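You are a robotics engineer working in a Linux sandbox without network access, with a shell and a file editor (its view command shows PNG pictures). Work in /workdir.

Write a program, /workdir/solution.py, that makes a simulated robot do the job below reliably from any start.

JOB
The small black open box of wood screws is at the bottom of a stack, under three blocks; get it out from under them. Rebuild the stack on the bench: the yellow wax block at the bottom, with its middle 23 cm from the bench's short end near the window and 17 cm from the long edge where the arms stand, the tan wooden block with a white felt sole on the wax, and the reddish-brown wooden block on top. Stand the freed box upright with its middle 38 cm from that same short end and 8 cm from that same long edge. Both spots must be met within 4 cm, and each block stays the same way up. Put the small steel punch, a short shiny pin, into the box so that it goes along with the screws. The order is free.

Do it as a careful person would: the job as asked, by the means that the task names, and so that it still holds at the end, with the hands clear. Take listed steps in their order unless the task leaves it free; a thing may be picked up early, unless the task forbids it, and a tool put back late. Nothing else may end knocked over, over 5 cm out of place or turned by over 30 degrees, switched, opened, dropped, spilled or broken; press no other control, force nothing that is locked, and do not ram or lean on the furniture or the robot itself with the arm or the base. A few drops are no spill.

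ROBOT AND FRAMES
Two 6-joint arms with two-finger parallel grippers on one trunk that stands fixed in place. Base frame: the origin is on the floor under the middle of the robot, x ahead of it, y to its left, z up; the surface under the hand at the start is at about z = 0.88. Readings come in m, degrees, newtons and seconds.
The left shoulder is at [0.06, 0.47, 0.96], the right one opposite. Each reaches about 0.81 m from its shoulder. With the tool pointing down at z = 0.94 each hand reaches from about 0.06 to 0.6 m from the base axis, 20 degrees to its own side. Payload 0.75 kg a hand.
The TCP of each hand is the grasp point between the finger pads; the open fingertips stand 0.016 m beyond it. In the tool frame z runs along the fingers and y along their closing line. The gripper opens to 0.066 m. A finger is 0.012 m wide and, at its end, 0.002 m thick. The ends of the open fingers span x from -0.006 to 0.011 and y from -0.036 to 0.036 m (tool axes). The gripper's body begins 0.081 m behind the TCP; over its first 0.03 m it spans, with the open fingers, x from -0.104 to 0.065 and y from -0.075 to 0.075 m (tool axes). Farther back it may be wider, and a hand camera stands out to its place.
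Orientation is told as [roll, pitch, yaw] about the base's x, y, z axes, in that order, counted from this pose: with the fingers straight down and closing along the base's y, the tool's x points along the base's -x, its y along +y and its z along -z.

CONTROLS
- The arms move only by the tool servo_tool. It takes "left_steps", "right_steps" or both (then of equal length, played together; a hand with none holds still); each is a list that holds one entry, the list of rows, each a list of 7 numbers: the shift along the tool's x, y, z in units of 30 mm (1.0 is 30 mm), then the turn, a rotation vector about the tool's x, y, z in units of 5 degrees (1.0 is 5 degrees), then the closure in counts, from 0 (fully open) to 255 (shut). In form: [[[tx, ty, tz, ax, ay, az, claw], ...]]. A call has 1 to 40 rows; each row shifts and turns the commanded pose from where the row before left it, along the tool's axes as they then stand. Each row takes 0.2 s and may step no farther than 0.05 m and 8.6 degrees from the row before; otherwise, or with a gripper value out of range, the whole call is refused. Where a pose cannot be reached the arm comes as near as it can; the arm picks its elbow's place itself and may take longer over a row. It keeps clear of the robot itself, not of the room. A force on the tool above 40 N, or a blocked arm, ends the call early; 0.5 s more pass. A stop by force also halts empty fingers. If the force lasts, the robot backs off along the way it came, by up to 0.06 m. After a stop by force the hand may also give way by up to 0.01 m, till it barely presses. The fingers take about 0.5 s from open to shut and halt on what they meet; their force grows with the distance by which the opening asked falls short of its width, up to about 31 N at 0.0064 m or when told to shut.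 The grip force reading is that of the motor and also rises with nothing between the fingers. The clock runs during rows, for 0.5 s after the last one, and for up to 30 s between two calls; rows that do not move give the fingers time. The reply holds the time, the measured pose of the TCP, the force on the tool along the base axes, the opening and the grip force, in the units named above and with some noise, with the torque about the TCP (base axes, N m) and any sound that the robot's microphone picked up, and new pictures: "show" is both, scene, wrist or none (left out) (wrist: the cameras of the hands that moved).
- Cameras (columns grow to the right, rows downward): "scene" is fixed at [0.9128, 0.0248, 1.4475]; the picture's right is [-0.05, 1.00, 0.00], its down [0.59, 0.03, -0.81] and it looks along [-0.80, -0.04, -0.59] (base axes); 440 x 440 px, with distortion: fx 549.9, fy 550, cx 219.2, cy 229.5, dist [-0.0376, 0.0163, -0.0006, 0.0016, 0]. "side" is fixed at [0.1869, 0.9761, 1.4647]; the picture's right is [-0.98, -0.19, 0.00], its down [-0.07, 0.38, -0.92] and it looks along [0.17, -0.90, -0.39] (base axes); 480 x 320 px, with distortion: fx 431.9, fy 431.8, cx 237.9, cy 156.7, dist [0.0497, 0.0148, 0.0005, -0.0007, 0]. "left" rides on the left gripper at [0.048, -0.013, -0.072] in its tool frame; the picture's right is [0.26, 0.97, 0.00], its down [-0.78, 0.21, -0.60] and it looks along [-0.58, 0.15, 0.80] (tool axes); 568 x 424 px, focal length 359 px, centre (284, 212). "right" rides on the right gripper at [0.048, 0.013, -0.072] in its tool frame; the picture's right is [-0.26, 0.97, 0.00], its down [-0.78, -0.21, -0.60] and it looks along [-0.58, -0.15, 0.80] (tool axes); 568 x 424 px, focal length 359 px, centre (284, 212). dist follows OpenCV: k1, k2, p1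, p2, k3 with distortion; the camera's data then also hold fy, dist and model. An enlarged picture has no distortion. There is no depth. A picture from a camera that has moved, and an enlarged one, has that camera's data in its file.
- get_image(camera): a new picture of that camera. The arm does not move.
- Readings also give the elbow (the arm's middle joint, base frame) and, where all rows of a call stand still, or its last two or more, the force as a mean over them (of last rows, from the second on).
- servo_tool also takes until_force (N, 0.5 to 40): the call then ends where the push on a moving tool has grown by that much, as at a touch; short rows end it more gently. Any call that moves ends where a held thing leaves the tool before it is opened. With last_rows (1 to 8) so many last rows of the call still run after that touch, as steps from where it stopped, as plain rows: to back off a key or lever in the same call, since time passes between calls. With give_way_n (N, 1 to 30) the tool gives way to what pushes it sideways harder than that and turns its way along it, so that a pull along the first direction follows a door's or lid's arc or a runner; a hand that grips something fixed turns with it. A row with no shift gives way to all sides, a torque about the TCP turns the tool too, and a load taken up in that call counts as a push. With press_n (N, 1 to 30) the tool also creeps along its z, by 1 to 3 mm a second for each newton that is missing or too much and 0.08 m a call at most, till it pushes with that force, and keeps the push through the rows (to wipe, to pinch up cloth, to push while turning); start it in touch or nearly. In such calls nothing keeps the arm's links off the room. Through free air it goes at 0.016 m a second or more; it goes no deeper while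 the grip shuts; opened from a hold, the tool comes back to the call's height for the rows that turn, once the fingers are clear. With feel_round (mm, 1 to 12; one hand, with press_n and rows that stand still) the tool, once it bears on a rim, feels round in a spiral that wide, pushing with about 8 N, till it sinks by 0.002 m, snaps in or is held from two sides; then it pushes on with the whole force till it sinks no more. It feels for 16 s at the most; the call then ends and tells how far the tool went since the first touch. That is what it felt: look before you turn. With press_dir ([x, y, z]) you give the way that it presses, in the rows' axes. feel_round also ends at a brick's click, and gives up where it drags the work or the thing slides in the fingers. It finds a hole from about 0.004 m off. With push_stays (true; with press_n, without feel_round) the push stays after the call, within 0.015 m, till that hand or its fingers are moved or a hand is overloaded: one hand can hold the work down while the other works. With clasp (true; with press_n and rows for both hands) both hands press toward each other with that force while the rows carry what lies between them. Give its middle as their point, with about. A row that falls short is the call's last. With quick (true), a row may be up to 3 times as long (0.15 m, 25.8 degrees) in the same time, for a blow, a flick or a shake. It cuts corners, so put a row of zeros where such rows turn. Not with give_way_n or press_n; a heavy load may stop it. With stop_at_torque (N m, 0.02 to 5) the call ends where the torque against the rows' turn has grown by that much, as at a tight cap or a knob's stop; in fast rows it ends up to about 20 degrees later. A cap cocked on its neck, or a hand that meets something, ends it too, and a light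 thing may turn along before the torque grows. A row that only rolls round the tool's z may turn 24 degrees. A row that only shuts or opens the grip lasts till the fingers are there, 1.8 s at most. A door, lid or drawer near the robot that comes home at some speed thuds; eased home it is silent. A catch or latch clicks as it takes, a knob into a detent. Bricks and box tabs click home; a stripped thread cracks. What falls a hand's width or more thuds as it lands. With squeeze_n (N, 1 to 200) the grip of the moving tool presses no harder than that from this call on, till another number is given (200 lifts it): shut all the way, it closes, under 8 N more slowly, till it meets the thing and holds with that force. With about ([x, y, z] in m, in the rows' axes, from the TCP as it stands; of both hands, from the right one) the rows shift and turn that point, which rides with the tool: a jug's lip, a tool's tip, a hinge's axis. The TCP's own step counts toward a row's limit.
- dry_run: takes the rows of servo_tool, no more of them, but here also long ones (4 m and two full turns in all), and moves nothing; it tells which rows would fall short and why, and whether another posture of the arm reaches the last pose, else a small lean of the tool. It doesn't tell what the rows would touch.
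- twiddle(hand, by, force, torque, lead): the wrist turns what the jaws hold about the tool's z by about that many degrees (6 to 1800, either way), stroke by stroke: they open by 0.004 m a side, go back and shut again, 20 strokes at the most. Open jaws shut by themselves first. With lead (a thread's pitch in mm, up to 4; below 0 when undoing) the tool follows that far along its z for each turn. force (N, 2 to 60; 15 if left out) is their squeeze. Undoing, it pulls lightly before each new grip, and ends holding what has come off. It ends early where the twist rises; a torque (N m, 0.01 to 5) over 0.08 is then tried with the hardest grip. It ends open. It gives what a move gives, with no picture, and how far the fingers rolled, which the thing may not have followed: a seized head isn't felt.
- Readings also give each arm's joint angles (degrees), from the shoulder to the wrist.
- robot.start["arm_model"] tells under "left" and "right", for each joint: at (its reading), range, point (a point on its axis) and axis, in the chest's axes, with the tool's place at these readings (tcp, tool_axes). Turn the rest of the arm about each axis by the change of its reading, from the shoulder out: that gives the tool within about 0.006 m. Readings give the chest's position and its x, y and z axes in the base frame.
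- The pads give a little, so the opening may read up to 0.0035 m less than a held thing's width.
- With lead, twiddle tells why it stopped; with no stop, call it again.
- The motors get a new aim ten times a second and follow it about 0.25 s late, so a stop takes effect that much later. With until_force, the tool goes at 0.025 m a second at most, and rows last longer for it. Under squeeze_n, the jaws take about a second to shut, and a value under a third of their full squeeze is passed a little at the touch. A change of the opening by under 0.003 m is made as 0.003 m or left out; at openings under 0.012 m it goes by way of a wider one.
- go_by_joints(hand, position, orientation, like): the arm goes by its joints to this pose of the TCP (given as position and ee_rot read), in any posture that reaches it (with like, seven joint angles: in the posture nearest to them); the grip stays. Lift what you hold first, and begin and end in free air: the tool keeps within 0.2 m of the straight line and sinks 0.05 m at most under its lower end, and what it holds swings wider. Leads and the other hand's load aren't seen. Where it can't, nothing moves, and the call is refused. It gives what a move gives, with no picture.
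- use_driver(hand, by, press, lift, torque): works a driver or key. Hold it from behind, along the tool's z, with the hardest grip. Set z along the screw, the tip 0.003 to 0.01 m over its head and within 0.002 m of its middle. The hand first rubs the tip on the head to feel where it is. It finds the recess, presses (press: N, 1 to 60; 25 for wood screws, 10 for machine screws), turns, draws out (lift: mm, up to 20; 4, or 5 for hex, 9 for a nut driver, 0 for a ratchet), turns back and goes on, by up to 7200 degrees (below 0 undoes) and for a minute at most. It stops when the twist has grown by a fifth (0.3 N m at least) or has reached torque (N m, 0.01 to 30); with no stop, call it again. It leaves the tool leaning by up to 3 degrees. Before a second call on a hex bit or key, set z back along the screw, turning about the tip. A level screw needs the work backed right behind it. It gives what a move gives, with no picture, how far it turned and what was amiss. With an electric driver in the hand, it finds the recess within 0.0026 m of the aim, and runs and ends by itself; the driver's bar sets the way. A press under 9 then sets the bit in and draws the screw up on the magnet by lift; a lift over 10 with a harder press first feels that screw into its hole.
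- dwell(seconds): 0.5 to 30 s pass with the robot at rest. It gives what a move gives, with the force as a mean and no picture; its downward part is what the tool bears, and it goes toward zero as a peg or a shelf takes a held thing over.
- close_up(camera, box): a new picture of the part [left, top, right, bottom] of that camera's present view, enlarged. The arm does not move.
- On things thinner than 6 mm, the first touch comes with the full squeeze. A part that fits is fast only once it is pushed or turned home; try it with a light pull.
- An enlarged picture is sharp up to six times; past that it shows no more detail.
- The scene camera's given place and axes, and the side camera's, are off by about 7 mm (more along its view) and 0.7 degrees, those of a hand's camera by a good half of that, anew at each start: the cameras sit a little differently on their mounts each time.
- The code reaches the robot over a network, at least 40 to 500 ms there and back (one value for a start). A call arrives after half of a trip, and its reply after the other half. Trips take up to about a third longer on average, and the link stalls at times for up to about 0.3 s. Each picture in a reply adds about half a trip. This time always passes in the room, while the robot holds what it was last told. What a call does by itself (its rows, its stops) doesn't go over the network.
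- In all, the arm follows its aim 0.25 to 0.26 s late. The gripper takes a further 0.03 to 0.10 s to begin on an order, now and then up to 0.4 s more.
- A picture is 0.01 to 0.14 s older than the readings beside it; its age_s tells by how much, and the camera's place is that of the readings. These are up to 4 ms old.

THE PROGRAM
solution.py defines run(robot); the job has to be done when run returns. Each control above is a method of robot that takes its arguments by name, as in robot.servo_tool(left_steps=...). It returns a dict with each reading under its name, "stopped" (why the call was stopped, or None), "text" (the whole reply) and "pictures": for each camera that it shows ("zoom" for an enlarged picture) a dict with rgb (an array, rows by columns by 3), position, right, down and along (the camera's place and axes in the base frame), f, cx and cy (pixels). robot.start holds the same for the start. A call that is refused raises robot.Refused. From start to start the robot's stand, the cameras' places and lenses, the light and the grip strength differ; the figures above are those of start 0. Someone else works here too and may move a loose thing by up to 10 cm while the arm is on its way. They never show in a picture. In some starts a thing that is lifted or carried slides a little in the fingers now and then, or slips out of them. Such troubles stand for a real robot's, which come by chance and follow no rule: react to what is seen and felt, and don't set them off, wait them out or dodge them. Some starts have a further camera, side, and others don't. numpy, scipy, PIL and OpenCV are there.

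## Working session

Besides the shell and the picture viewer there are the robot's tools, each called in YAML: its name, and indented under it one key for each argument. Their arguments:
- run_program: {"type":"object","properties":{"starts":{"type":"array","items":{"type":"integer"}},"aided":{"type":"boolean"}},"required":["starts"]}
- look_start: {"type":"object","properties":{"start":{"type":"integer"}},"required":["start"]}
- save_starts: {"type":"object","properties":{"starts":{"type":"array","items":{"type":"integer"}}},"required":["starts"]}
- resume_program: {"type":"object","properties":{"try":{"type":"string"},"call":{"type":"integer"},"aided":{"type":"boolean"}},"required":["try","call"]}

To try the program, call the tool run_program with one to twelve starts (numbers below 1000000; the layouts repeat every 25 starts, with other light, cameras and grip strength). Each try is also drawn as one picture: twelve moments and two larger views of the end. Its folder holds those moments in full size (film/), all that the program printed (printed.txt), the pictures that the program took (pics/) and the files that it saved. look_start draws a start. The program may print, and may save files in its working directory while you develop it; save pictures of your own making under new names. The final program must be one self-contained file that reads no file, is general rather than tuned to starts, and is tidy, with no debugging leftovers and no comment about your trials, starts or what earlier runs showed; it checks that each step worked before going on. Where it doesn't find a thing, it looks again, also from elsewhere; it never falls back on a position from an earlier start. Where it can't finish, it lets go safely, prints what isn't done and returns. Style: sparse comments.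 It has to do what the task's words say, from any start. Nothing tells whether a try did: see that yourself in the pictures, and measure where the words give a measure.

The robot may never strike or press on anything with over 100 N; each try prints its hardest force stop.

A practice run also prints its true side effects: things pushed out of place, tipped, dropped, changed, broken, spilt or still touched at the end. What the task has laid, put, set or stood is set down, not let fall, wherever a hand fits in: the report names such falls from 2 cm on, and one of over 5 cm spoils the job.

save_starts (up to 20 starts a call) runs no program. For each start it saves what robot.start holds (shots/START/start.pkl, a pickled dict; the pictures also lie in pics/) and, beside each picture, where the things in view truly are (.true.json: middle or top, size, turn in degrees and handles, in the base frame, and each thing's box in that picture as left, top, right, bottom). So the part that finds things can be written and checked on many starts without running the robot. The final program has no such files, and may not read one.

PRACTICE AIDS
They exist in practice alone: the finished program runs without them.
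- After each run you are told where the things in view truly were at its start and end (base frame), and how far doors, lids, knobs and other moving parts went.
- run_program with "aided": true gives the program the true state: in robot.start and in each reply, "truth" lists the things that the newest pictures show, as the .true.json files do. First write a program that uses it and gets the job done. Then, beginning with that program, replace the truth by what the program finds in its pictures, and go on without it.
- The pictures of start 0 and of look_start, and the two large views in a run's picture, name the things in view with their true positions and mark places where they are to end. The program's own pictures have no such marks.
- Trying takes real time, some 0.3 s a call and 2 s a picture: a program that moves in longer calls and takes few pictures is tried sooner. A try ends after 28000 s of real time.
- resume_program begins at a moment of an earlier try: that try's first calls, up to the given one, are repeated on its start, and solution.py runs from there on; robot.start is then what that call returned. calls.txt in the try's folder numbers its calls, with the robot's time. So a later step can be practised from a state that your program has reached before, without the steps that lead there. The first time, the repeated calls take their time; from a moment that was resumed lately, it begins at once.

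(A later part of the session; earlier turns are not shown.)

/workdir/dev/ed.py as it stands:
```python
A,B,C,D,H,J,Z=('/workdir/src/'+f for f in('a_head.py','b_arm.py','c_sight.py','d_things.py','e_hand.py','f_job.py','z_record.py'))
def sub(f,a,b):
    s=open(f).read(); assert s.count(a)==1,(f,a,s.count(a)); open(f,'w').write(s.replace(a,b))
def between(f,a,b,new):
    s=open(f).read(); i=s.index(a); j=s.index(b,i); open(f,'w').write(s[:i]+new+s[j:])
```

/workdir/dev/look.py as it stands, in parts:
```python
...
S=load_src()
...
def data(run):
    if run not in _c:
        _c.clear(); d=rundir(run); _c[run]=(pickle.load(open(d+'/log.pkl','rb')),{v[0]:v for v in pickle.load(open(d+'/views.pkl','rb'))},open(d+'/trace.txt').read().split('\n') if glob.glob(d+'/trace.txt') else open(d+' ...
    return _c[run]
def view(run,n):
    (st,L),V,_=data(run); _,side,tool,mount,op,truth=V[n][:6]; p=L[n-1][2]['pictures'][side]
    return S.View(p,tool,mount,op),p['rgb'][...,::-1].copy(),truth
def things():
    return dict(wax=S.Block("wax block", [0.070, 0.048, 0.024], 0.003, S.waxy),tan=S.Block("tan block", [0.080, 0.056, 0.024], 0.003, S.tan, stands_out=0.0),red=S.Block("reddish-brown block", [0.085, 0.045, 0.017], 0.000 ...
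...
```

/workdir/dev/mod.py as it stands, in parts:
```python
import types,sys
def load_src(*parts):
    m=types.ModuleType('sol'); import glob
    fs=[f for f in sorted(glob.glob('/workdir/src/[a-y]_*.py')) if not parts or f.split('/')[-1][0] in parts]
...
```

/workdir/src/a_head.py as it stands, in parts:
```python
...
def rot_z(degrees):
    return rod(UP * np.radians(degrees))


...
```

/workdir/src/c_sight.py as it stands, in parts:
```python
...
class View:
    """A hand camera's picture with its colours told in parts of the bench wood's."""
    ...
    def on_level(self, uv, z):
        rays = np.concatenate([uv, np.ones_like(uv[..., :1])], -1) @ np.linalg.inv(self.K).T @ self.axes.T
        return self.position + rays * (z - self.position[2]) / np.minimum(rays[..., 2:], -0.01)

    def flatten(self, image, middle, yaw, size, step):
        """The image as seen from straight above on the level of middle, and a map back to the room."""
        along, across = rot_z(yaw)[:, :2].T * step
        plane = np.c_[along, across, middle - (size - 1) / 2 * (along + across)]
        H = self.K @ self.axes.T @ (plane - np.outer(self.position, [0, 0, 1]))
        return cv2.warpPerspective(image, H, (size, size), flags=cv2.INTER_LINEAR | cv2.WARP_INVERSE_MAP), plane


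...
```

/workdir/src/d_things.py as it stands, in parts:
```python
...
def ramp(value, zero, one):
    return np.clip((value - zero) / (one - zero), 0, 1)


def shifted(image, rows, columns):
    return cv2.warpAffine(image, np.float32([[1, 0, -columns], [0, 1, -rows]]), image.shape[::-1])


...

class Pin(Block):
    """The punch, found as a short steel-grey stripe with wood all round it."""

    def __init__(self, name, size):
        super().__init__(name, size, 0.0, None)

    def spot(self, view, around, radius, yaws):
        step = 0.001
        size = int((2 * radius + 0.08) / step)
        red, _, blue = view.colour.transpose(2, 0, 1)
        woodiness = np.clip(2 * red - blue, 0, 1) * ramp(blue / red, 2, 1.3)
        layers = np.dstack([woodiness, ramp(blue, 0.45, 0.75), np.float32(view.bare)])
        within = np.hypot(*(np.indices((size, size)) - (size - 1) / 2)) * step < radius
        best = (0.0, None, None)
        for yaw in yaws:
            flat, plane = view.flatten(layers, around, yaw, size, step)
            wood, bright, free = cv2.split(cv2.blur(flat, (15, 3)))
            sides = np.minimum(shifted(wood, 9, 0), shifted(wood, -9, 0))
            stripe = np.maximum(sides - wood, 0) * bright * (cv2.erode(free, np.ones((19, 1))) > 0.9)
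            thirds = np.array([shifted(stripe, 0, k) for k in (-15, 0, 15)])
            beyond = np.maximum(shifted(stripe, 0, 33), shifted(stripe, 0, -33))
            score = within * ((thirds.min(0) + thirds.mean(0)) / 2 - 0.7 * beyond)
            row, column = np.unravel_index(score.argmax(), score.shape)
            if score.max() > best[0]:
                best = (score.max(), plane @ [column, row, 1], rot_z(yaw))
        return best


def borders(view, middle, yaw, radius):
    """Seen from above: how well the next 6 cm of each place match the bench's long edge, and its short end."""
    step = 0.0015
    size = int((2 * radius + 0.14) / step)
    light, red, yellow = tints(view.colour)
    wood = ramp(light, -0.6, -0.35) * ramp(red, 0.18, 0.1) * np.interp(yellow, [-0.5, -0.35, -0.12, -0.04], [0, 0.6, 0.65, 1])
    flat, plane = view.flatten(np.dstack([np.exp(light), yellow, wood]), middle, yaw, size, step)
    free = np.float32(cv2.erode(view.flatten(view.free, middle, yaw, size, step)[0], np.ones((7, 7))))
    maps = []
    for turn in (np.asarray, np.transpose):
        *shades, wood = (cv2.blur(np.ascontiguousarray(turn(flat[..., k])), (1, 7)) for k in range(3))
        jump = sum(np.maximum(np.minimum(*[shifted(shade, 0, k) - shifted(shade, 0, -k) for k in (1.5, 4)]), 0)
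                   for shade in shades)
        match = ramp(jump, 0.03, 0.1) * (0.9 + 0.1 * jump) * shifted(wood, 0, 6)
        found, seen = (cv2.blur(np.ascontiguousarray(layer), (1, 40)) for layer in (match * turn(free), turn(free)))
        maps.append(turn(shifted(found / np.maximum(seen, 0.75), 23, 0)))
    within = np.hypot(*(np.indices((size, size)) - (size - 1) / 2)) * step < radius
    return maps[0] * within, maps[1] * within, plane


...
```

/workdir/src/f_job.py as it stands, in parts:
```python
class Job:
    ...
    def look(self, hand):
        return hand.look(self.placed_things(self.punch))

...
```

View /workdir/dev/o.png

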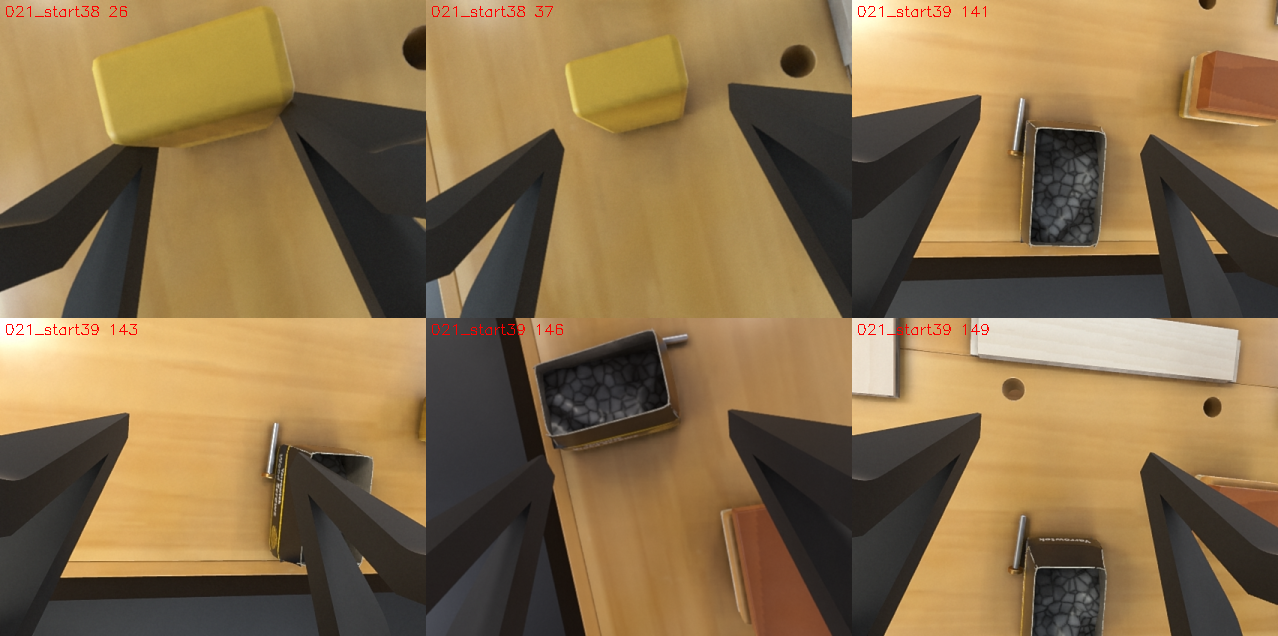

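```bash
cd /workdir/dev; python - <<'EOF'
from ed import *
between(D,"class Pin(Block):","def borders",'''class Pin(Block):
    """The punch, found as a short steel-grey stripe with wood or a known thing on either side."""

    def __init__(self, name, size):
        super().__init__(name, size, 0.0, None)

    def spot(self, view, around, radius, yaws):
        step = 0.001
        size = int((2 * radius + 0.08) / step)
        red, _, blue = view.colour.transpose(2, 0, 1)
        woodiness = np.where(view.bare, np.clip(2 * red - blue, 0, 1) * ramp(blue / red, 2, 1.3), 0.9)
        layers = np.dstack([woodiness, ramp(blue, 0.45, 0.75) * view.bare, np.float32(view.free)])
        within = np.hypot(*(np.indices((size, size)) - (size - 1) / 2)) * step < radius
        best = (0.0, None, None)
        for yaw in yaws:
            flat, plane = view.flatten(layers, around, yaw, size, step)
            wood, bright, free = cv2.split(cv2.blur(flat, (15, 3)))
            sides = np.minimum(shifted(wood, 9, 0), shifted(wood, -9, 0))
            stripe = np.maximum(sides - wood, 0) * bright * (cv2.erode(free, np.ones((19, 1))) > 0.9)
            thirds = np.array([shifted(stripe, 0, k) for k in (-15, 0, 15)])
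            beyond = np.maximum(shifted(stripe, 0, 33), shifted(stripe, 0, -33))
            score = within * ((thirds.min(0) + thirds.mean(0)) / 2 - 0.7 * beyond)
            row, column = np.unravel_index(score.argmax(), score.shape)
            if score.max() > best[0]:
                best = (score.max(), plane @ [column, row, 1], rot_z(yaw))
        return best


''')
sub('/workdir/dev/look.py',"    return S.View(p,tool,mount,op),","""    import types
    known=[types.SimpleNamespace(corners=lambda c=c:c) for c in V[n][6]] if len(V[n])>6 else []
    return S.View(p,tool,mount,op,known),""")
EOF
cat > t_punch.py <<'EOF'
from look import *
import sys
from multiprocessing import Pool
def one(a):
    cv2.setNumThreads(1)
    run,lo=a; out=[]
    V=data(run)[1]; P=things()['punch']
    first=[int(l.split()[0]) for l in data(run)[2] if '> stow_punch' in l]
    for n in V:
        if not first or n<first[0]-6 or V[n][4]<0.06: continue
        v,im,t=view(run,n); around=v.on_level(v.K[:2,2]-[0,40],0.885)
        s,c,A=P.spot(v,around,0.18,np.arange(0,180,6))
        d=np.linalg.norm((c-t['centre punch']['centre'])[:2]) if c is not None else 1
        out.append((run,n,round(float(s),2),round(d*1000)))
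    return out
if __name__=='__main__':
    runs=sorted({d.split('/')[-1] for a in sys.argv[1:] for d in glob.glob(f'/workdir/runs/{a}*')})
    R=sum(Pool(2).map(one,[(r,0) for r in runs]),[])
    print('hits',np.percentile([r[2] for r in R if r[3]<18],[0,5,25,50]),sum(r[3]<18 for r in R))
    print('false',sorted([r for r in R if r[3]>=18],key=lambda r:-r[2])[:8])
    print([r[1:] for r in R if r[0]=='021_start39' and r[1]>136])
EOF
time python t_punch.py 021
```

```text
hits [0.16  0.289 0.655 0.73 ] 62
false [('021_start41', 93, 0.63, 205), ('021_start37', 86, 0.58, 182), ('021_start39', 78, 0.48, 92), ('021_start42', 82, 0.48, 143), ('021_start35', 93, 0.38, 18), ('021_start40', 83, 0.37, 180), ('021_start46', 80, 0.36, 87), ('021_start41', 103, 0.34, 284)]
[(141, 0.76, 7), (143, 0.7, 7), (146, 0.15, 29), (149, 0.7, 6), (151, 0.65, 4), (154, 0.18, 20), (157, 0.67, 7), (159, 0.68, 7), (162, 0.11, 133), (164, 0.27, 19), (166, 0.06, 251), (168, 0.09, 250), (170, 0.08, 209), (172, 0.07, 282), (174, 0.08, 284), (177, 0.52, 4), (180, 0.09, 135)]
real	0m32.565s
user	1m1.370s
sys	0m0.795s
```

```bash
cd /workdir && ls && wc -l src/*.py && cat src/a_head.py src/b_arm.py
```

```text
__pycache__
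dev
mk.sh
pics
runs
shots
solution.py
src
start0
   60 src/a_head.py
  118 src/b_arm.py
  106 src/c_sight.py
  260 src/d_things.py
  114 src/e_hand.py
  492 src/f_job.py
  178 src/z_record.py
 1328 total
"""Frees the box of screws, rebuilds the stack of blocks, stands the box on its spot and puts the punch in it."""
import cv2
import numpy as np
from scipy.spatial.transform import Rotation

UP = np.array([0.0, 0.0, 1.0])
DOWNWARD = np.diag([-1.0, 1.0, -1.0])
FULL_OPEN = 0.066
BENCH_TOP = 0.88
# From the bench's long edge by the arms, and from its short end by the window on the robot's right.
STACK_SPOT = (0.17, 0.23)
BOX_SPOT = (0.08, 0.38)


class Trouble(Exception):
    pass


def rod(v):
    return cv2.Rodrigues(np.asarray(v, float))[0]


def rotvec(R):
    return Rotation.from_matrix(R).as_rotvec()


def rot_z(degrees):
    return rod(UP * np.radians(degrees))


def angle(R):
    return np.degrees(np.linalg.norm(rotvec(R)))


def bearing(v):
    return np.degrees(np.arctan2(v[1], v[0]))


def wrapped(degrees, period=360):
    return (degrees + period / 2) % period - period / 2


def unit(v):
    return v / np.linalg.norm(v, axis=-1, keepdims=True)


def apart(a, b):
    return np.linalg.norm(a[:2] - b[:2])


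def leaning(heading, lean):
    """Tool axes with the fingers leaning toward the heading and the camera on the leading side."""
    return rot_z(heading) @ rod([0, -np.radians(lean), 0]) @ DOWNWARD @ rot_z(180)


def line(start, end, step):
    """The poses on the straight way from one pose to another."""
    turn = start[1].T @ end[1]
    n = int(max(1, np.ceil(np.linalg.norm(end[0] - start[0]) / step), np.ceil(angle(turn) / 6)))
    return [(start[0] + (end[0] - start[0]) * k / n, start[1] @ rod(rotvec(turn) * k / n)) for k in range(1, n + 1)]


class Arm:
    """One arm in the coordinates of its readings, moved with the friction play of its joints made up for."""

    JOINTS = [0, 1, 3, 4, 5, 6]
    PLAY = np.array([0.13, 1.1, 0.45, 0.2, 0.25, 0.25])
    SAG = np.array([0.05, -1.1, -0.35, 0.0, 0.0, 0.0])
    BOX_SAG = np.array([[0, -1.4, -0.3, 0, 0, 0], [0, -0.8, -0.25, 0, 0, 0]])
    FINE = np.array([0.04, 0.08, 0.1, 0.1, 0.1, 0.1])
    REACH = 0.597

    def __init__(self, robot, side):
        self.robot, self.side = robot, side
        model, chest = robot.start["arm_model"][side], np.array(robot.start["chest position"])
        self.joint_axes = unit(np.array(model["axis"])[self.JOINTS])
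        self.joint_points = np.array(model["point"])[self.JOINTS] + chest
        self.zero = np.array(model["at"])[self.JOINTS]
        self.limits = np.array(model["range"])[self.JOINTS]
        self.tcp0 = np.array(model["tcp"]) + chest
        self.axes0 = Rotation.from_matrix(np.array(model["tool_axes"]).T).as_matrix()
        self.shoulder = self.joint_points[1]
        self.hand_length = np.linalg.norm(self.tcp0 - self.joint_points[4])
        self.claw, self.strained = 0, False
        # How far the command has to lie from each joint to turn it down, and up.
        self.lag = np.array([self.SAG - self.PLAY, self.SAG + self.PLAY])
        self.read(robot.start)
        self.aim = (self.p, self.R)

    def read(self, reply):
        self.p = np.array(reply[self.side + "_position"])
        self.R = Rotation.from_euler("xyz", reply[self.side + "_ee_rot"], degrees=True).as_matrix() @ DOWNWARD
        self.q = np.array(reply[self.side + "_joint angles"])[self.JOINTS]
        self.opening = reply[self.side + "_opening"]

    def forward(self, q):
        R, t, axes, points = np.eye(3), np.zeros(3), [], []
        for axis, point, turned in zip(self.joint_axes, self.joint_points, np.radians(q - self.zero)):
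            axes.append(R @ axis)
            points.append(R @ point + t)
            turn = rod(axis * turned)
            t, R = R @ (point - turn @ point) + t, R @ turn
        p = R @ self.tcp0 + t
        return p, R @ self.axes0, np.c_[np.cross(axes, p - np.array(points)), axes].T

    def inverse(self, p, R, q):
        for _ in range(25):
            at, axes, J = self.forward(q)
            error = np.r_[p - at, rotvec(R @ axes.T)]
            if np.abs(error).max() < 3e-5:
                break
            q = q + np.clip(np.degrees(np.linalg.solve(J.T @ J + 1e-6 * np.eye(6), J.T @ error)), -15, 15)
        return q

    def to_wrist(self, p, R):
        return p - self.hand_length * R[:, 2] - self.shoulder

    def posture(self, p, R):
        """The joint angles that reach a pose with the elbow up."""
        q = np.array([bearing(self.to_wrist(p, R)) * self.joint_axes[0, 2], 20, 70, 0, 80, 0])
        q[5] = bearing(self.forward(q)[1].T @ R[:, 0]) * (self.joint_axes[5] @ self.axes0[:, 2])
        return wrapped(self.inverse(p, R, q))

    def allows(self, q, margin):
        return np.all((q > self.limits[:, 0] + margin) & (q < self.limits[:, 1] - margin))

    def play(self, rows, **options):
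        """Runs the rows; tells whether they all ran."""
        for first in range(0, len(rows), 40):
            reply = self.robot.servo_tool(**{self.side + "_steps": [rows[first:first + 40]]}, **options)
            self.read(reply)
            if reply["stopped"] or "out of reach" in reply["text"]:
                self.aim = (self.p, self.R)
                self.strained |= "force" in str(reply["stopped"])
                return False
        return True

    @staticmethod
    def by_turns(q, ahead):
        """Near full stretch, shoulder and elbow turning against each other read as a push; so they take turns."""
        change = ahead - q
        if change[1] * change[2] >= 0 or min(q[2], ahead[2]) > 74:
            return [ahead]
        ends, stairs = np.linspace(q, ahead, int(abs(change[2]) / 2.5) + 2), []
        nudge = np.array([0, 0.15, 0.15, 0, 0, 0])
        for start, end in zip(ends, ends[1:]):
            raised = np.r_[start[0], np.minimum(start, end)[1:3], start[3:]]
            stairs += [start - nudge, raised - nudge, raised - nudge, raised, end]
        return stairs

    def follow(self, poses, learn):
        q = self.inverse(self.p, self.R, self.q)
        low, high = self.lag
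        side = np.clip(2 * (self.inverse(*self.aim, q) - q - low) / (high - low) - 1, -1, 1)
        rows, run = [], np.zeros(6)
        for pose in poses:
            goal = self.inverse(*pose, q)
            for ahead in self.by_turns(q, goal) if self.strained else [goal]:
                side = np.clip(side + 2 * (ahead - q) / self.FINE, -1, 1)
                run = np.where((ahead - q) * run >= 0, run, 0) + ahead - q
                q = ahead
                for p, R in line(self.aim, self.forward(q + low + (high - low) * (side + 1) / 2)[:2], 0.045):
                    rows.append([*(self.aim[1].T @ (p - self.aim[0]) / 0.03),
                                 *(np.degrees(rotvec(self.aim[1].T @ R)) / 5), self.claw])
                    self.aim = (p, R)
        if not self.play(rows + [[0] * 6 + [self.claw]]):
            return False
        if learn:
            miss = np.clip(q - self.inverse(self.p, self.R, q), -1.5, 1.5)
            low, high = low + 0.8 * miss * (run < -self.FINE), high + 0.8 * miss * (run > self.FINE)
            half = np.clip((high - low) / 2, 0.5 * self.PLAY, 1.5 * self.PLAY)
            self.lag = (low + high) / 2 + np.array([-half, half])
        return True

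    def fingers(self, width, **options):
        self.claw = int(round(255 * np.clip(1 - width / FULL_OPEN, 0, 1)))
        self.play([[0] * 6 + [self.claw]] * 3, **options)
        return self.opening
```

```bash
cd /workdir && cat src/c_sight.py src/d_things.py
```

```text
# A finger's outline in the tool frame, with y counted outward from its pad.
FINGER = np.array([[9.6, 0, 15.6], [-0.2, 0, 15.6], [-18.5, 5.1, -35], [9.6, 2.1, 15.6], [17.8, 19.9, -25]]) / 1000
KNUCKLE = np.array([[30, 3, -48], [30, 40, -48], [-10, 40, -55], [-10, 3, -55]]) / 1000
FINGER_EDGES = [(0, 1, np.linspace(0.15, 0.85, 8)), (1, 2, np.linspace(0.03, 1, 20)), (3, 4, np.linspace(0.05, 0.75, 20))]


def both_fingers(points, opening):
    return np.array([points * [1, side, 1] + [0, side * opening / 2, 0] for side in (1, -1)])


def blot(mask, outline, margin):
    outline = np.int32(np.round(outline))
    cv2.fillPoly(mask, [outline], 0)
    cv2.polylines(mask, [outline], True, 0, 2 * margin)


def sample(image, uv):
    flat = np.asarray(uv, np.float32).reshape(-1, uv.shape[-2], 2)
    values = cv2.remap(image, flat[..., 0], flat[..., 1], cv2.INTER_LINEAR, borderMode=cv2.BORDER_REPLICATE)
    return values.reshape(uv.shape[:-1] + image.shape[2:])


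def tints(colour):
    """How much lighter, redder and yellower than the bench's wood, in logs."""
    red, green, blue = np.moveaxis(np.log(np.maximum(colour, 0.01)), -1, 0)
    return green, red - green, green - blue


def robust_step(errors, x, spread, noise):
    """One reweighted Gauss-Newton step on errors(x), with x held to zero by its spread."""
    now = errors(x)
    J = np.array([(errors(x + 0.01 * d) - now) / 0.01 for d in np.diag(spread)]).T
    weight = 1 / (noise ** 2 + now ** 2)
    normal = J.T @ (J * weight[:, None]) + np.eye(len(x))
    return x - spread * np.linalg.solve(normal, J.T @ (weight * now) + x / spread)


class View:
    """A hand camera's picture with its colours told in parts of the bench wood's."""

    def __init__(self, picture, tool, mount, opening, things=()):
        self.position, self.axes = tool[0] + tool[1] @ mount[0], tool[1] @ mount[1]
        self.K = np.array([[picture["f"], 0, picture["cx"] - 0.5], [0, picture["f"], picture["cy"] - 0.5], [0, 0, 1]])
        self.rgb = cv2.GaussianBlur(picture["rgb"].astype(np.float32), (0, 0), 0.8)
        self.free = np.zeros(self.rgb.shape[:2], np.uint8)
        self.free[3:-3, 3:-3] = 1
        for a, b, c, e, d in self.project(both_fingers(FINGER, opening) @ tool[1].T + tool[0]):
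            blot(self.free, [a, b, b + 900 * unit(c - b), e + 900 * unit(d - e), e], 4)
        for outline in self.project(both_fingers(KNUCKLE, opening) @ tool[1].T + tool[0]):
            blot(self.free, outline, 4)
        self.bare = self.free.copy()
        for thing in things:
            blot(self.bare, cv2.convexHull(np.float32(self.project(thing.corners())))[:, 0], 2)
        red, green, blue = self.rgb.transpose(2, 0, 1)
        wooden = (self.bare > 0) & (red > 90) & (red > green) & (green > 1.2 * blue)
        self.colour = (self.rgb + 12) / (np.median(self.rgb[wooden if wooden.any() else self.free > 0], axis=0) + 12)

    def project(self, points):
        seen = (points - self.position) @ self.axes @ self.K.T
        return seen[..., :2] / np.maximum(seen[..., 2:], 0.01)

    def on_level(self, uv, z):
        rays = np.concatenate([uv, np.ones_like(uv[..., :1])], -1) @ np.linalg.inv(self.K).T @ self.axes.T
        return self.position + rays * (z - self.position[2]) / np.minimum(rays[..., 2:], -0.01)

    def flatten(self, image, middle, yaw, size, step):
        """The image as seen from straight above on the level of middle, and a map back to the room."""
        along, across = rot_z(yaw)[:, :2].T * step
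        plane = np.c_[along, across, middle - (size - 1) / 2 * (along + across)]
        H = self.K @ self.axes.T @ (plane - np.outer(self.position, [0, 0, 1]))
        return cv2.warpPerspective(image, H, (size, size), flags=cv2.INTER_LINEAR | cv2.WARP_INVERSE_MAP), plane


def measure_mount(picture, mount, opening):
    """Shifts the camera's mount till the fingers' outlines fit; also tells how well they do."""
    view = View(picture, (np.zeros(3), np.eye(3)), mount, opening)
    light = np.sqrt(view.rgb[..., 0])
    spread = np.array([0.004] * 3 + [0.005] * 3)

    def outlines(x):
        view.position, view.axes = mount[0] + x[:3], rod(x[3:]) @ mount[1]
        spots, normals = [], []
        for uv in view.project(both_fingers(FINGER, opening)):
            for a, b, parts in FINGER_EDGES:
                normal = unit((uv[b] - uv[a])[::-1] * [1, -1])
                spots.append(uv[a] + np.outer(parts, uv[b] - uv[a]))
                normals.append(np.tile(normal * np.sign(normal @ (uv[a] - uv.mean(0))), (len(parts), 1)))
        return np.vstack(spots), np.vstack(normals)

    x = np.zeros(6)
    for reach in (45, 35, 25, 16, 10, 6, 4, 4):
        spots, normals = outlines(x)
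        offsets = np.arange(-reach, reach + 0.1, 0.25)
        profile = sample(light, spots[:, None] + offsets[:, None] * normals[:, None])
        rise = profile[:, 8:] - profile[:, :-8]
        edges = spots + offsets[4:-4][rise.argmax(1), None] * normals
        good = rise.max(1) > 1

        def errors(y):
            at, outward = outlines(y)
            return ((edges - at) * outward).sum(1)[good]
        for _ in range(3):
            x = robust_step(errors, x, spread, reach / 8)
    return (mount[0] + x[:3], rod(x[3:]) @ mount[1]), np.sum(np.abs(errors(x)) < 1) / len(good)


CORNERS = np.array([[x, y, z] for z in (1, -1) for x, y in ((1, 1), (-1, 1), (-1, -1), (1, -1))])
CONTRASTS = np.float32([[0, 2, 0], [1, -2, 1.5], [0, 0, -1.5]])


def ramp(value, zero, one):
    return np.clip((value - zero) / (one - zero), 0, 1)


def shifted(image, rows, columns):
    return cv2.warpAffine(image, np.float32([[1, 0, -columns], [0, 1, -rows]]), image.shape[::-1])


class Block:
    """A rounded cuboid, found by its colour and its outline."""

    PROOF = 0.55

    def __init__(self, name, size, rounding, likeness, stands_out=1.0, trust=0.5):
        self.name, self.size, self.rounding = name, np.array(size), rounding
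        self.likeness, self.stands_out, self.trust = likeness, stands_out, trust
        self.face = self.size[:2]
        self.centre, self.axes, self.seen = None, np.eye(3), False

    @property
    def yaw(self):
        return bearing(self.axes[:, 0])

    @property
    def top(self):
        return self.centre[2] + self.size[2] / 2

    def corners(self):
        return self.centre + CORNERS * self.size / 2 @ self.axes.T

    def underside(self):
        return np.array([[x, y, -1] for x in np.linspace(-1, 1, 5) for y in (-1, 0, 1)]) * self.size / 2

    def guesses(self, view, around, radius, tops, yaws, count):
        """The level poses at which the top face best matches the picture."""
        step = 0.001 if radius < 0.05 else 0.0018
        size = int((2 * radius + self.face[0] + 0.02) / step)
        length, width = np.round(self.face / step).astype(int)
        layers = np.dstack([view.colour @ CONTRASTS, self.likeness(view.colour)])
        within = np.hypot(*(np.indices((size, size)) - (size - 1) / 2)) * step < radius
        found = []
        for top in tops:
            for yaw in yaws:
                middle = np.r_[around[:2], top - self.rounding]
                flat, plane = view.flatten(layers, middle, yaw, size, step)
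                free = np.float32(view.flatten(view.free, middle, yaw, size, step)[0])
                sides = []
                for axis, span, gap in ((0, length, self.face[1]), (1, width, self.face[0])):
                    def along(image, n):
                        return cv2.blur(image, (1, n) if axis else (n, 1))
                    rise = along(cv2.Sobel(flat[..., :3], -1, axis, 1 - axis), 7) / 4
                    edge = np.sqrt(np.einsum("ijk,ijk->ij", rise, rise))
                    edge = along(np.where(cv2.erode(free, None) > 0, edge / (edge + 0.06), 0.3), span - 4)
                    edge = cv2.dilate(edge, np.ones((1, 3) if axis else (3, 1)))
                    sides += [shifted(edge, *np.roll([way * gap / 2 / step, 0], axis)) for way in (1, -1)]
                (inside, seen), (wide, wide_seen) = [
                    [cv2.boxFilter(layer, -1, (length + more, width + more), normalize=False)
                     for layer in (flat[..., 3] * free, free)] for more in (0, 10)]
                ring = (wide - inside) / (wide_seen - seen + 1)
                score = np.prod(sides, 0) ** 0.25 * inside / (seen + 1) * (1 - self.stands_out * ring)
                score *= within * ramp(seen / length / width, 0.3, 0.8)
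                row, column = np.unravel_index(score.argmax(), score.shape)
                centre = plane @ [column, row, 1]
                found.append((score.max(), np.r_[centre[:2], top - self.size[2] / 2], rot_z(yaw)))
        best = []
        for guess in sorted(found, key=lambda g: -g[0]):
            if len(best) < count and all(np.linalg.norm(guess[1] - other[1]) > 0.004 for other in best):
                best.append(guess)
        return best

    def lines(self, eye):
        """The straight parts of the outline seen from eye, as (start, end, outward), in the thing's own axes."""
        corners = CORNERS * (self.size / 2 - self.rounding)
        sight = unit(corners - eye)
        frame = Rotation.align_vectors([UP], [unit(-eye)])[0].apply(sight)
        hull = corners[cv2.convexHull(np.float32(frame[:, :2] / frame[:, 2:]), returnPoints=False).ravel()]
        for start, end in zip(hull, np.roll(hull, 1, 0)):
            outward = unit(np.cross(end - start, start - eye))
            outward *= np.sign(outward @ start)
            yield start + self.rounding * outward, end + self.rounding * outward, outward

    def response(self, profile):
        """How strong an edge lies at each place of the profiles, and how much it looks like this thing's own."""
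        strength = np.linalg.norm((np.roll(profile, -4, 1) - np.roll(profile, 4, 1)) @ CONTRASTS, axis=2)
        like = self.likeness(profile)
        inner, outer = np.maximum(np.roll(like, 12, 1), 0.9 * np.roll(like, 36, 1)), np.roll(like, -12, 1)
        return strength, (0.1 + 0.9 * inner) * (1 - 0.9 * self.stands_out * outer)

    def best_fit(self, view, guesses, expected):
        """The pose that fits best, if any does; one close to an expected place needs less proof."""
        starts = [guess[1:] for guess in guesses if guess[0] > 0.35]
        best = (self.PROOF, None)
        for start in starts + [(self.centre, self.axes)] * expected:
            centre, axes, seen, match = self.fit(view, *start)
            match += 0.2 * expected * np.exp(-(np.linalg.norm(centre - self.centre) / 0.007) ** 2)
            if seen > 0.6 and match > best[0]:
                best = (match, (centre, axes))
        return best[1]

    def fit(self, view, centre, axes):
        """Moves a pose till the outline lies on the picture's edges; also tells how much of it is seen and matched."""
        def posed(x):
            return centre + x[:3], rod(x[3:]) @ axes

        def pixels(x, points):
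            at, turned = posed(x)
            return view.project(at + points @ turned.T)

        x = np.zeros(6)
        for reach in (9, 7, 5, 4, 3, 2.5, 2.5):
            at, turned = posed(x)
            offsets = np.arange(-reach - 9, reach + 9.1, 0.25)
            parts = []
            for start, end, outward in self.lines((view.position - at) @ turned):
                a, b, beyond = pixels(x, np.array([start, end, start + 0.002 * outward]))
                n = int(min(np.linalg.norm(b - a) / 3, 120))
                if n < 5:
                    continue
                normal = unit((b - a)[::-1] * [1, -1])
                normal *= np.sign(normal @ (beyond - a))
                points = np.linspace(start, end, n + 2)[1:-1]
                spots = pixels(x, points)
                profile = sample(view.colour, spots[:, None] + offsets[:, None] * normal)
                free = sample(view.free, spots) > 0
                parts.append((points, spots, np.tile(normal, (n, 1)), cv2.blur(profile, (1, 5)), free))
            if not parts:
                return centre, axes, 0.0, 0.0
            points, spots, normals, profile, free = (np.concatenate(p) for p in zip(*parts))
            strength, own = self.response(profile)
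            peak = (strength >= np.roll(strength, 1, 1)) & (strength > np.roll(strength, -1, 1)) & (abs(offsets) <= reach)
            worth = peak * own * strength / (strength + 0.05) * np.exp(-(offsets / reach) ** 2)
            edges = spots + offsets[worth.argmax(1), None] * normals
            good = free & (worth.max(1) > 0.12)

            def errors(y):
                return ((edges - pixels(y, points)) * normals).sum(1)[good]
            for _ in range(2):
                x = robust_step(errors, x, np.repeat([0.0017, 0.02], 3), reach / 4)
        match = np.sum(worth.max(1)[good] * np.exp(-(errors(x) / 1.2) ** 2)) / max(free.sum(), 1)
        return *posed(x), free.mean(), match


def waxy(colour):
    light, red, yellow = tints(colour)
    return ramp(yellow - 1.3 * red, 0.1, 0.22) * ramp(light, -1.2, -0.7)


def tan(colour):
    light, red, yellow = tints(colour)
    return (1 - waxy(colour)) * ramp(red, 0.17, 0.1) * ramp(light, -1.0, -0.55)


def reddish(colour):
    light, red, yellow = tints(colour)
    return ramp(red - 0.4 * yellow, 0.07, 0.17) * ramp(light, -1.7, -1.2)


def grey(colour):
    light, red, yellow = tints(colour)
    return np.maximum(ramp(yellow, -0.15, -0.3) * ramp(light, 0.0, -0.2), ramp(light, -1.0, -1.4))


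class Box(Block):
    """The open box, found by its dark inside and the light line of its rim."""

    PROOF = 0.47

    def __init__(self, name, size, rim):
        super().__init__(name, size, 0.0, grey, 0.3, 0.35)
        self.face = np.array(rim)

    def lines(self, eye):
        rim = CORNERS[:4] * np.r_[self.face, self.size[2]] / 2
        for start, end in zip(rim, np.roll(rim, 1, 0)):
            trim = 0.005 * unit(end - start)
            yield start + trim, end - trim, unit((start + end) * [1, 1, 0])

    def response(self, profile):
        light = profile[..., 1:].mean(2)
        rise = np.maximum(np.roll(light, -4, 1) - np.roll(light, 4, 1), 0)
        return rise / 3, 0.1 + 0.9 * np.roll(grey(profile), 14, 1)

    def glimpse(self, view):
        """Puts its place right by the dark patch that shows beyond shut fingers; tells whether that is there."""
        step, size = 0.001, 201
        middle, shape = np.r_[self.centre[:2], self.top], np.round(self.face / step).astype(int) + 3
        dark, plane = view.flatten((2 * grey(view.colour) - 1) * view.free, middle, self.yaw, size, step)
        inside, wide = (cv2.boxFilter(dark, -1, shape + more, normalize=False) for more in (0, 20))
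        off = np.hypot(*(np.indices((size, size)) - size // 2)) * step
        score = (2 * inside - wide) * (off < 0.025) * (1 - 2 * off)
        row, column = np.unravel_index(score.argmax(), score.shape)
        if inside[row, column] < 1000 or inside[row, column] - wide[row, column] < 300:
            return False
        self.centre = np.r_[(plane @ [column, row, 1])[:2], self.centre[2]]
        return True


class Pin(Block):
    """The punch, found as a short steel-grey stripe with wood or a known thing on either side."""

    def __init__(self, name, size):
        super().__init__(name, size, 0.0, None)

    def spot(self, view, around, radius, yaws):
        step = 0.001
        size = int((2 * radius + 0.08) / step)
        red, _, blue = view.colour.transpose(2, 0, 1)
        woodiness = np.where(view.bare, np.clip(2 * red - blue, 0, 1) * ramp(blue / red, 2, 1.3), 0.9)
        layers = np.dstack([woodiness, ramp(blue, 0.45, 0.75) * view.bare, np.float32(view.free)])
        within = np.hypot(*(np.indices((size, size)) - (size - 1) / 2)) * step < radius
        best = (0.0, None, None)
        for yaw in yaws:
            flat, plane = view.flatten(layers, around, yaw, size, step)
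            wood, bright, free = cv2.split(cv2.blur(flat, (15, 3)))
            sides = np.minimum(shifted(wood, 9, 0), shifted(wood, -9, 0))
            stripe = np.maximum(sides - wood, 0) * bright * (cv2.erode(free, np.ones((19, 1))) > 0.9)
            thirds = np.array([shifted(stripe, 0, k) for k in (-15, 0, 15)])
            beyond = np.maximum(shifted(stripe, 0, 33), shifted(stripe, 0, -33))
            score = within * ((thirds.min(0) + thirds.mean(0)) / 2 - 0.7 * beyond)
            row, column = np.unravel_index(score.argmax(), score.shape)
            if score.max() > best[0]:
                best = (score.max(), plane @ [column, row, 1], rot_z(yaw))
        return best


def borders(view, middle, yaw, radius):
    """Seen from above: how well the next 6 cm of each place match the bench's long edge, and its short end."""
    step = 0.0015
    size = int((2 * radius + 0.14) / step)
    light, red, yellow = tints(view.colour)
    wood = ramp(light, -0.6, -0.35) * ramp(red, 0.18, 0.1) * np.interp(yellow, [-0.5, -0.35, -0.12, -0.04], [0, 0.6, 0.65, 1])
    flat, plane = view.flatten(np.dstack([np.exp(light), yellow, wood]), middle, yaw, size, step)
    free = np.float32(cv2.erode(view.flatten(view.free, middle, yaw, size, step)[0], np.ones((7, 7))))
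    maps = []
    for turn in (np.asarray, np.transpose):
        *shades, wood = (cv2.blur(np.ascontiguousarray(turn(flat[..., k])), (1, 7)) for k in range(3))
        jump = sum(np.maximum(np.minimum(*[shifted(shade, 0, k) - shifted(shade, 0, -k) for k in (1.5, 4)]), 0)
                   for shade in shades)
        match = ramp(jump, 0.03, 0.1) * (0.9 + 0.1 * jump) * shifted(wood, 0, 6)
        found, seen = (cv2.blur(np.ascontiguousarray(layer), (1, 40)) for layer in (match * turn(free), turn(free)))
        maps.append(turn(shifted(found / np.maximum(seen, 0.75), 23, 0)))
    within = np.hypot(*(np.indices((size, size)) - (size - 1) / 2)) * step < radius
    return maps[0] * within, maps[1] * within, plane


def find_border(view, middle, radius, yaws, corner):
    """The best match for the bench's corner, or for its long edge alone, as (score, point, yaw)."""
    found = []
    for yaw in yaws:
        long_edge, short_end, plane = borders(view, middle, yaw, radius)
        score = np.sqrt(abs(long_edge * short_end)) if corner else long_edge
        row, column = np.unravel_index(score.argmax(), score.shape)
        found.append((score.max(), plane @ [column, row, 1], yaw))
    return max(found, key=lambda match: match[0])
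```

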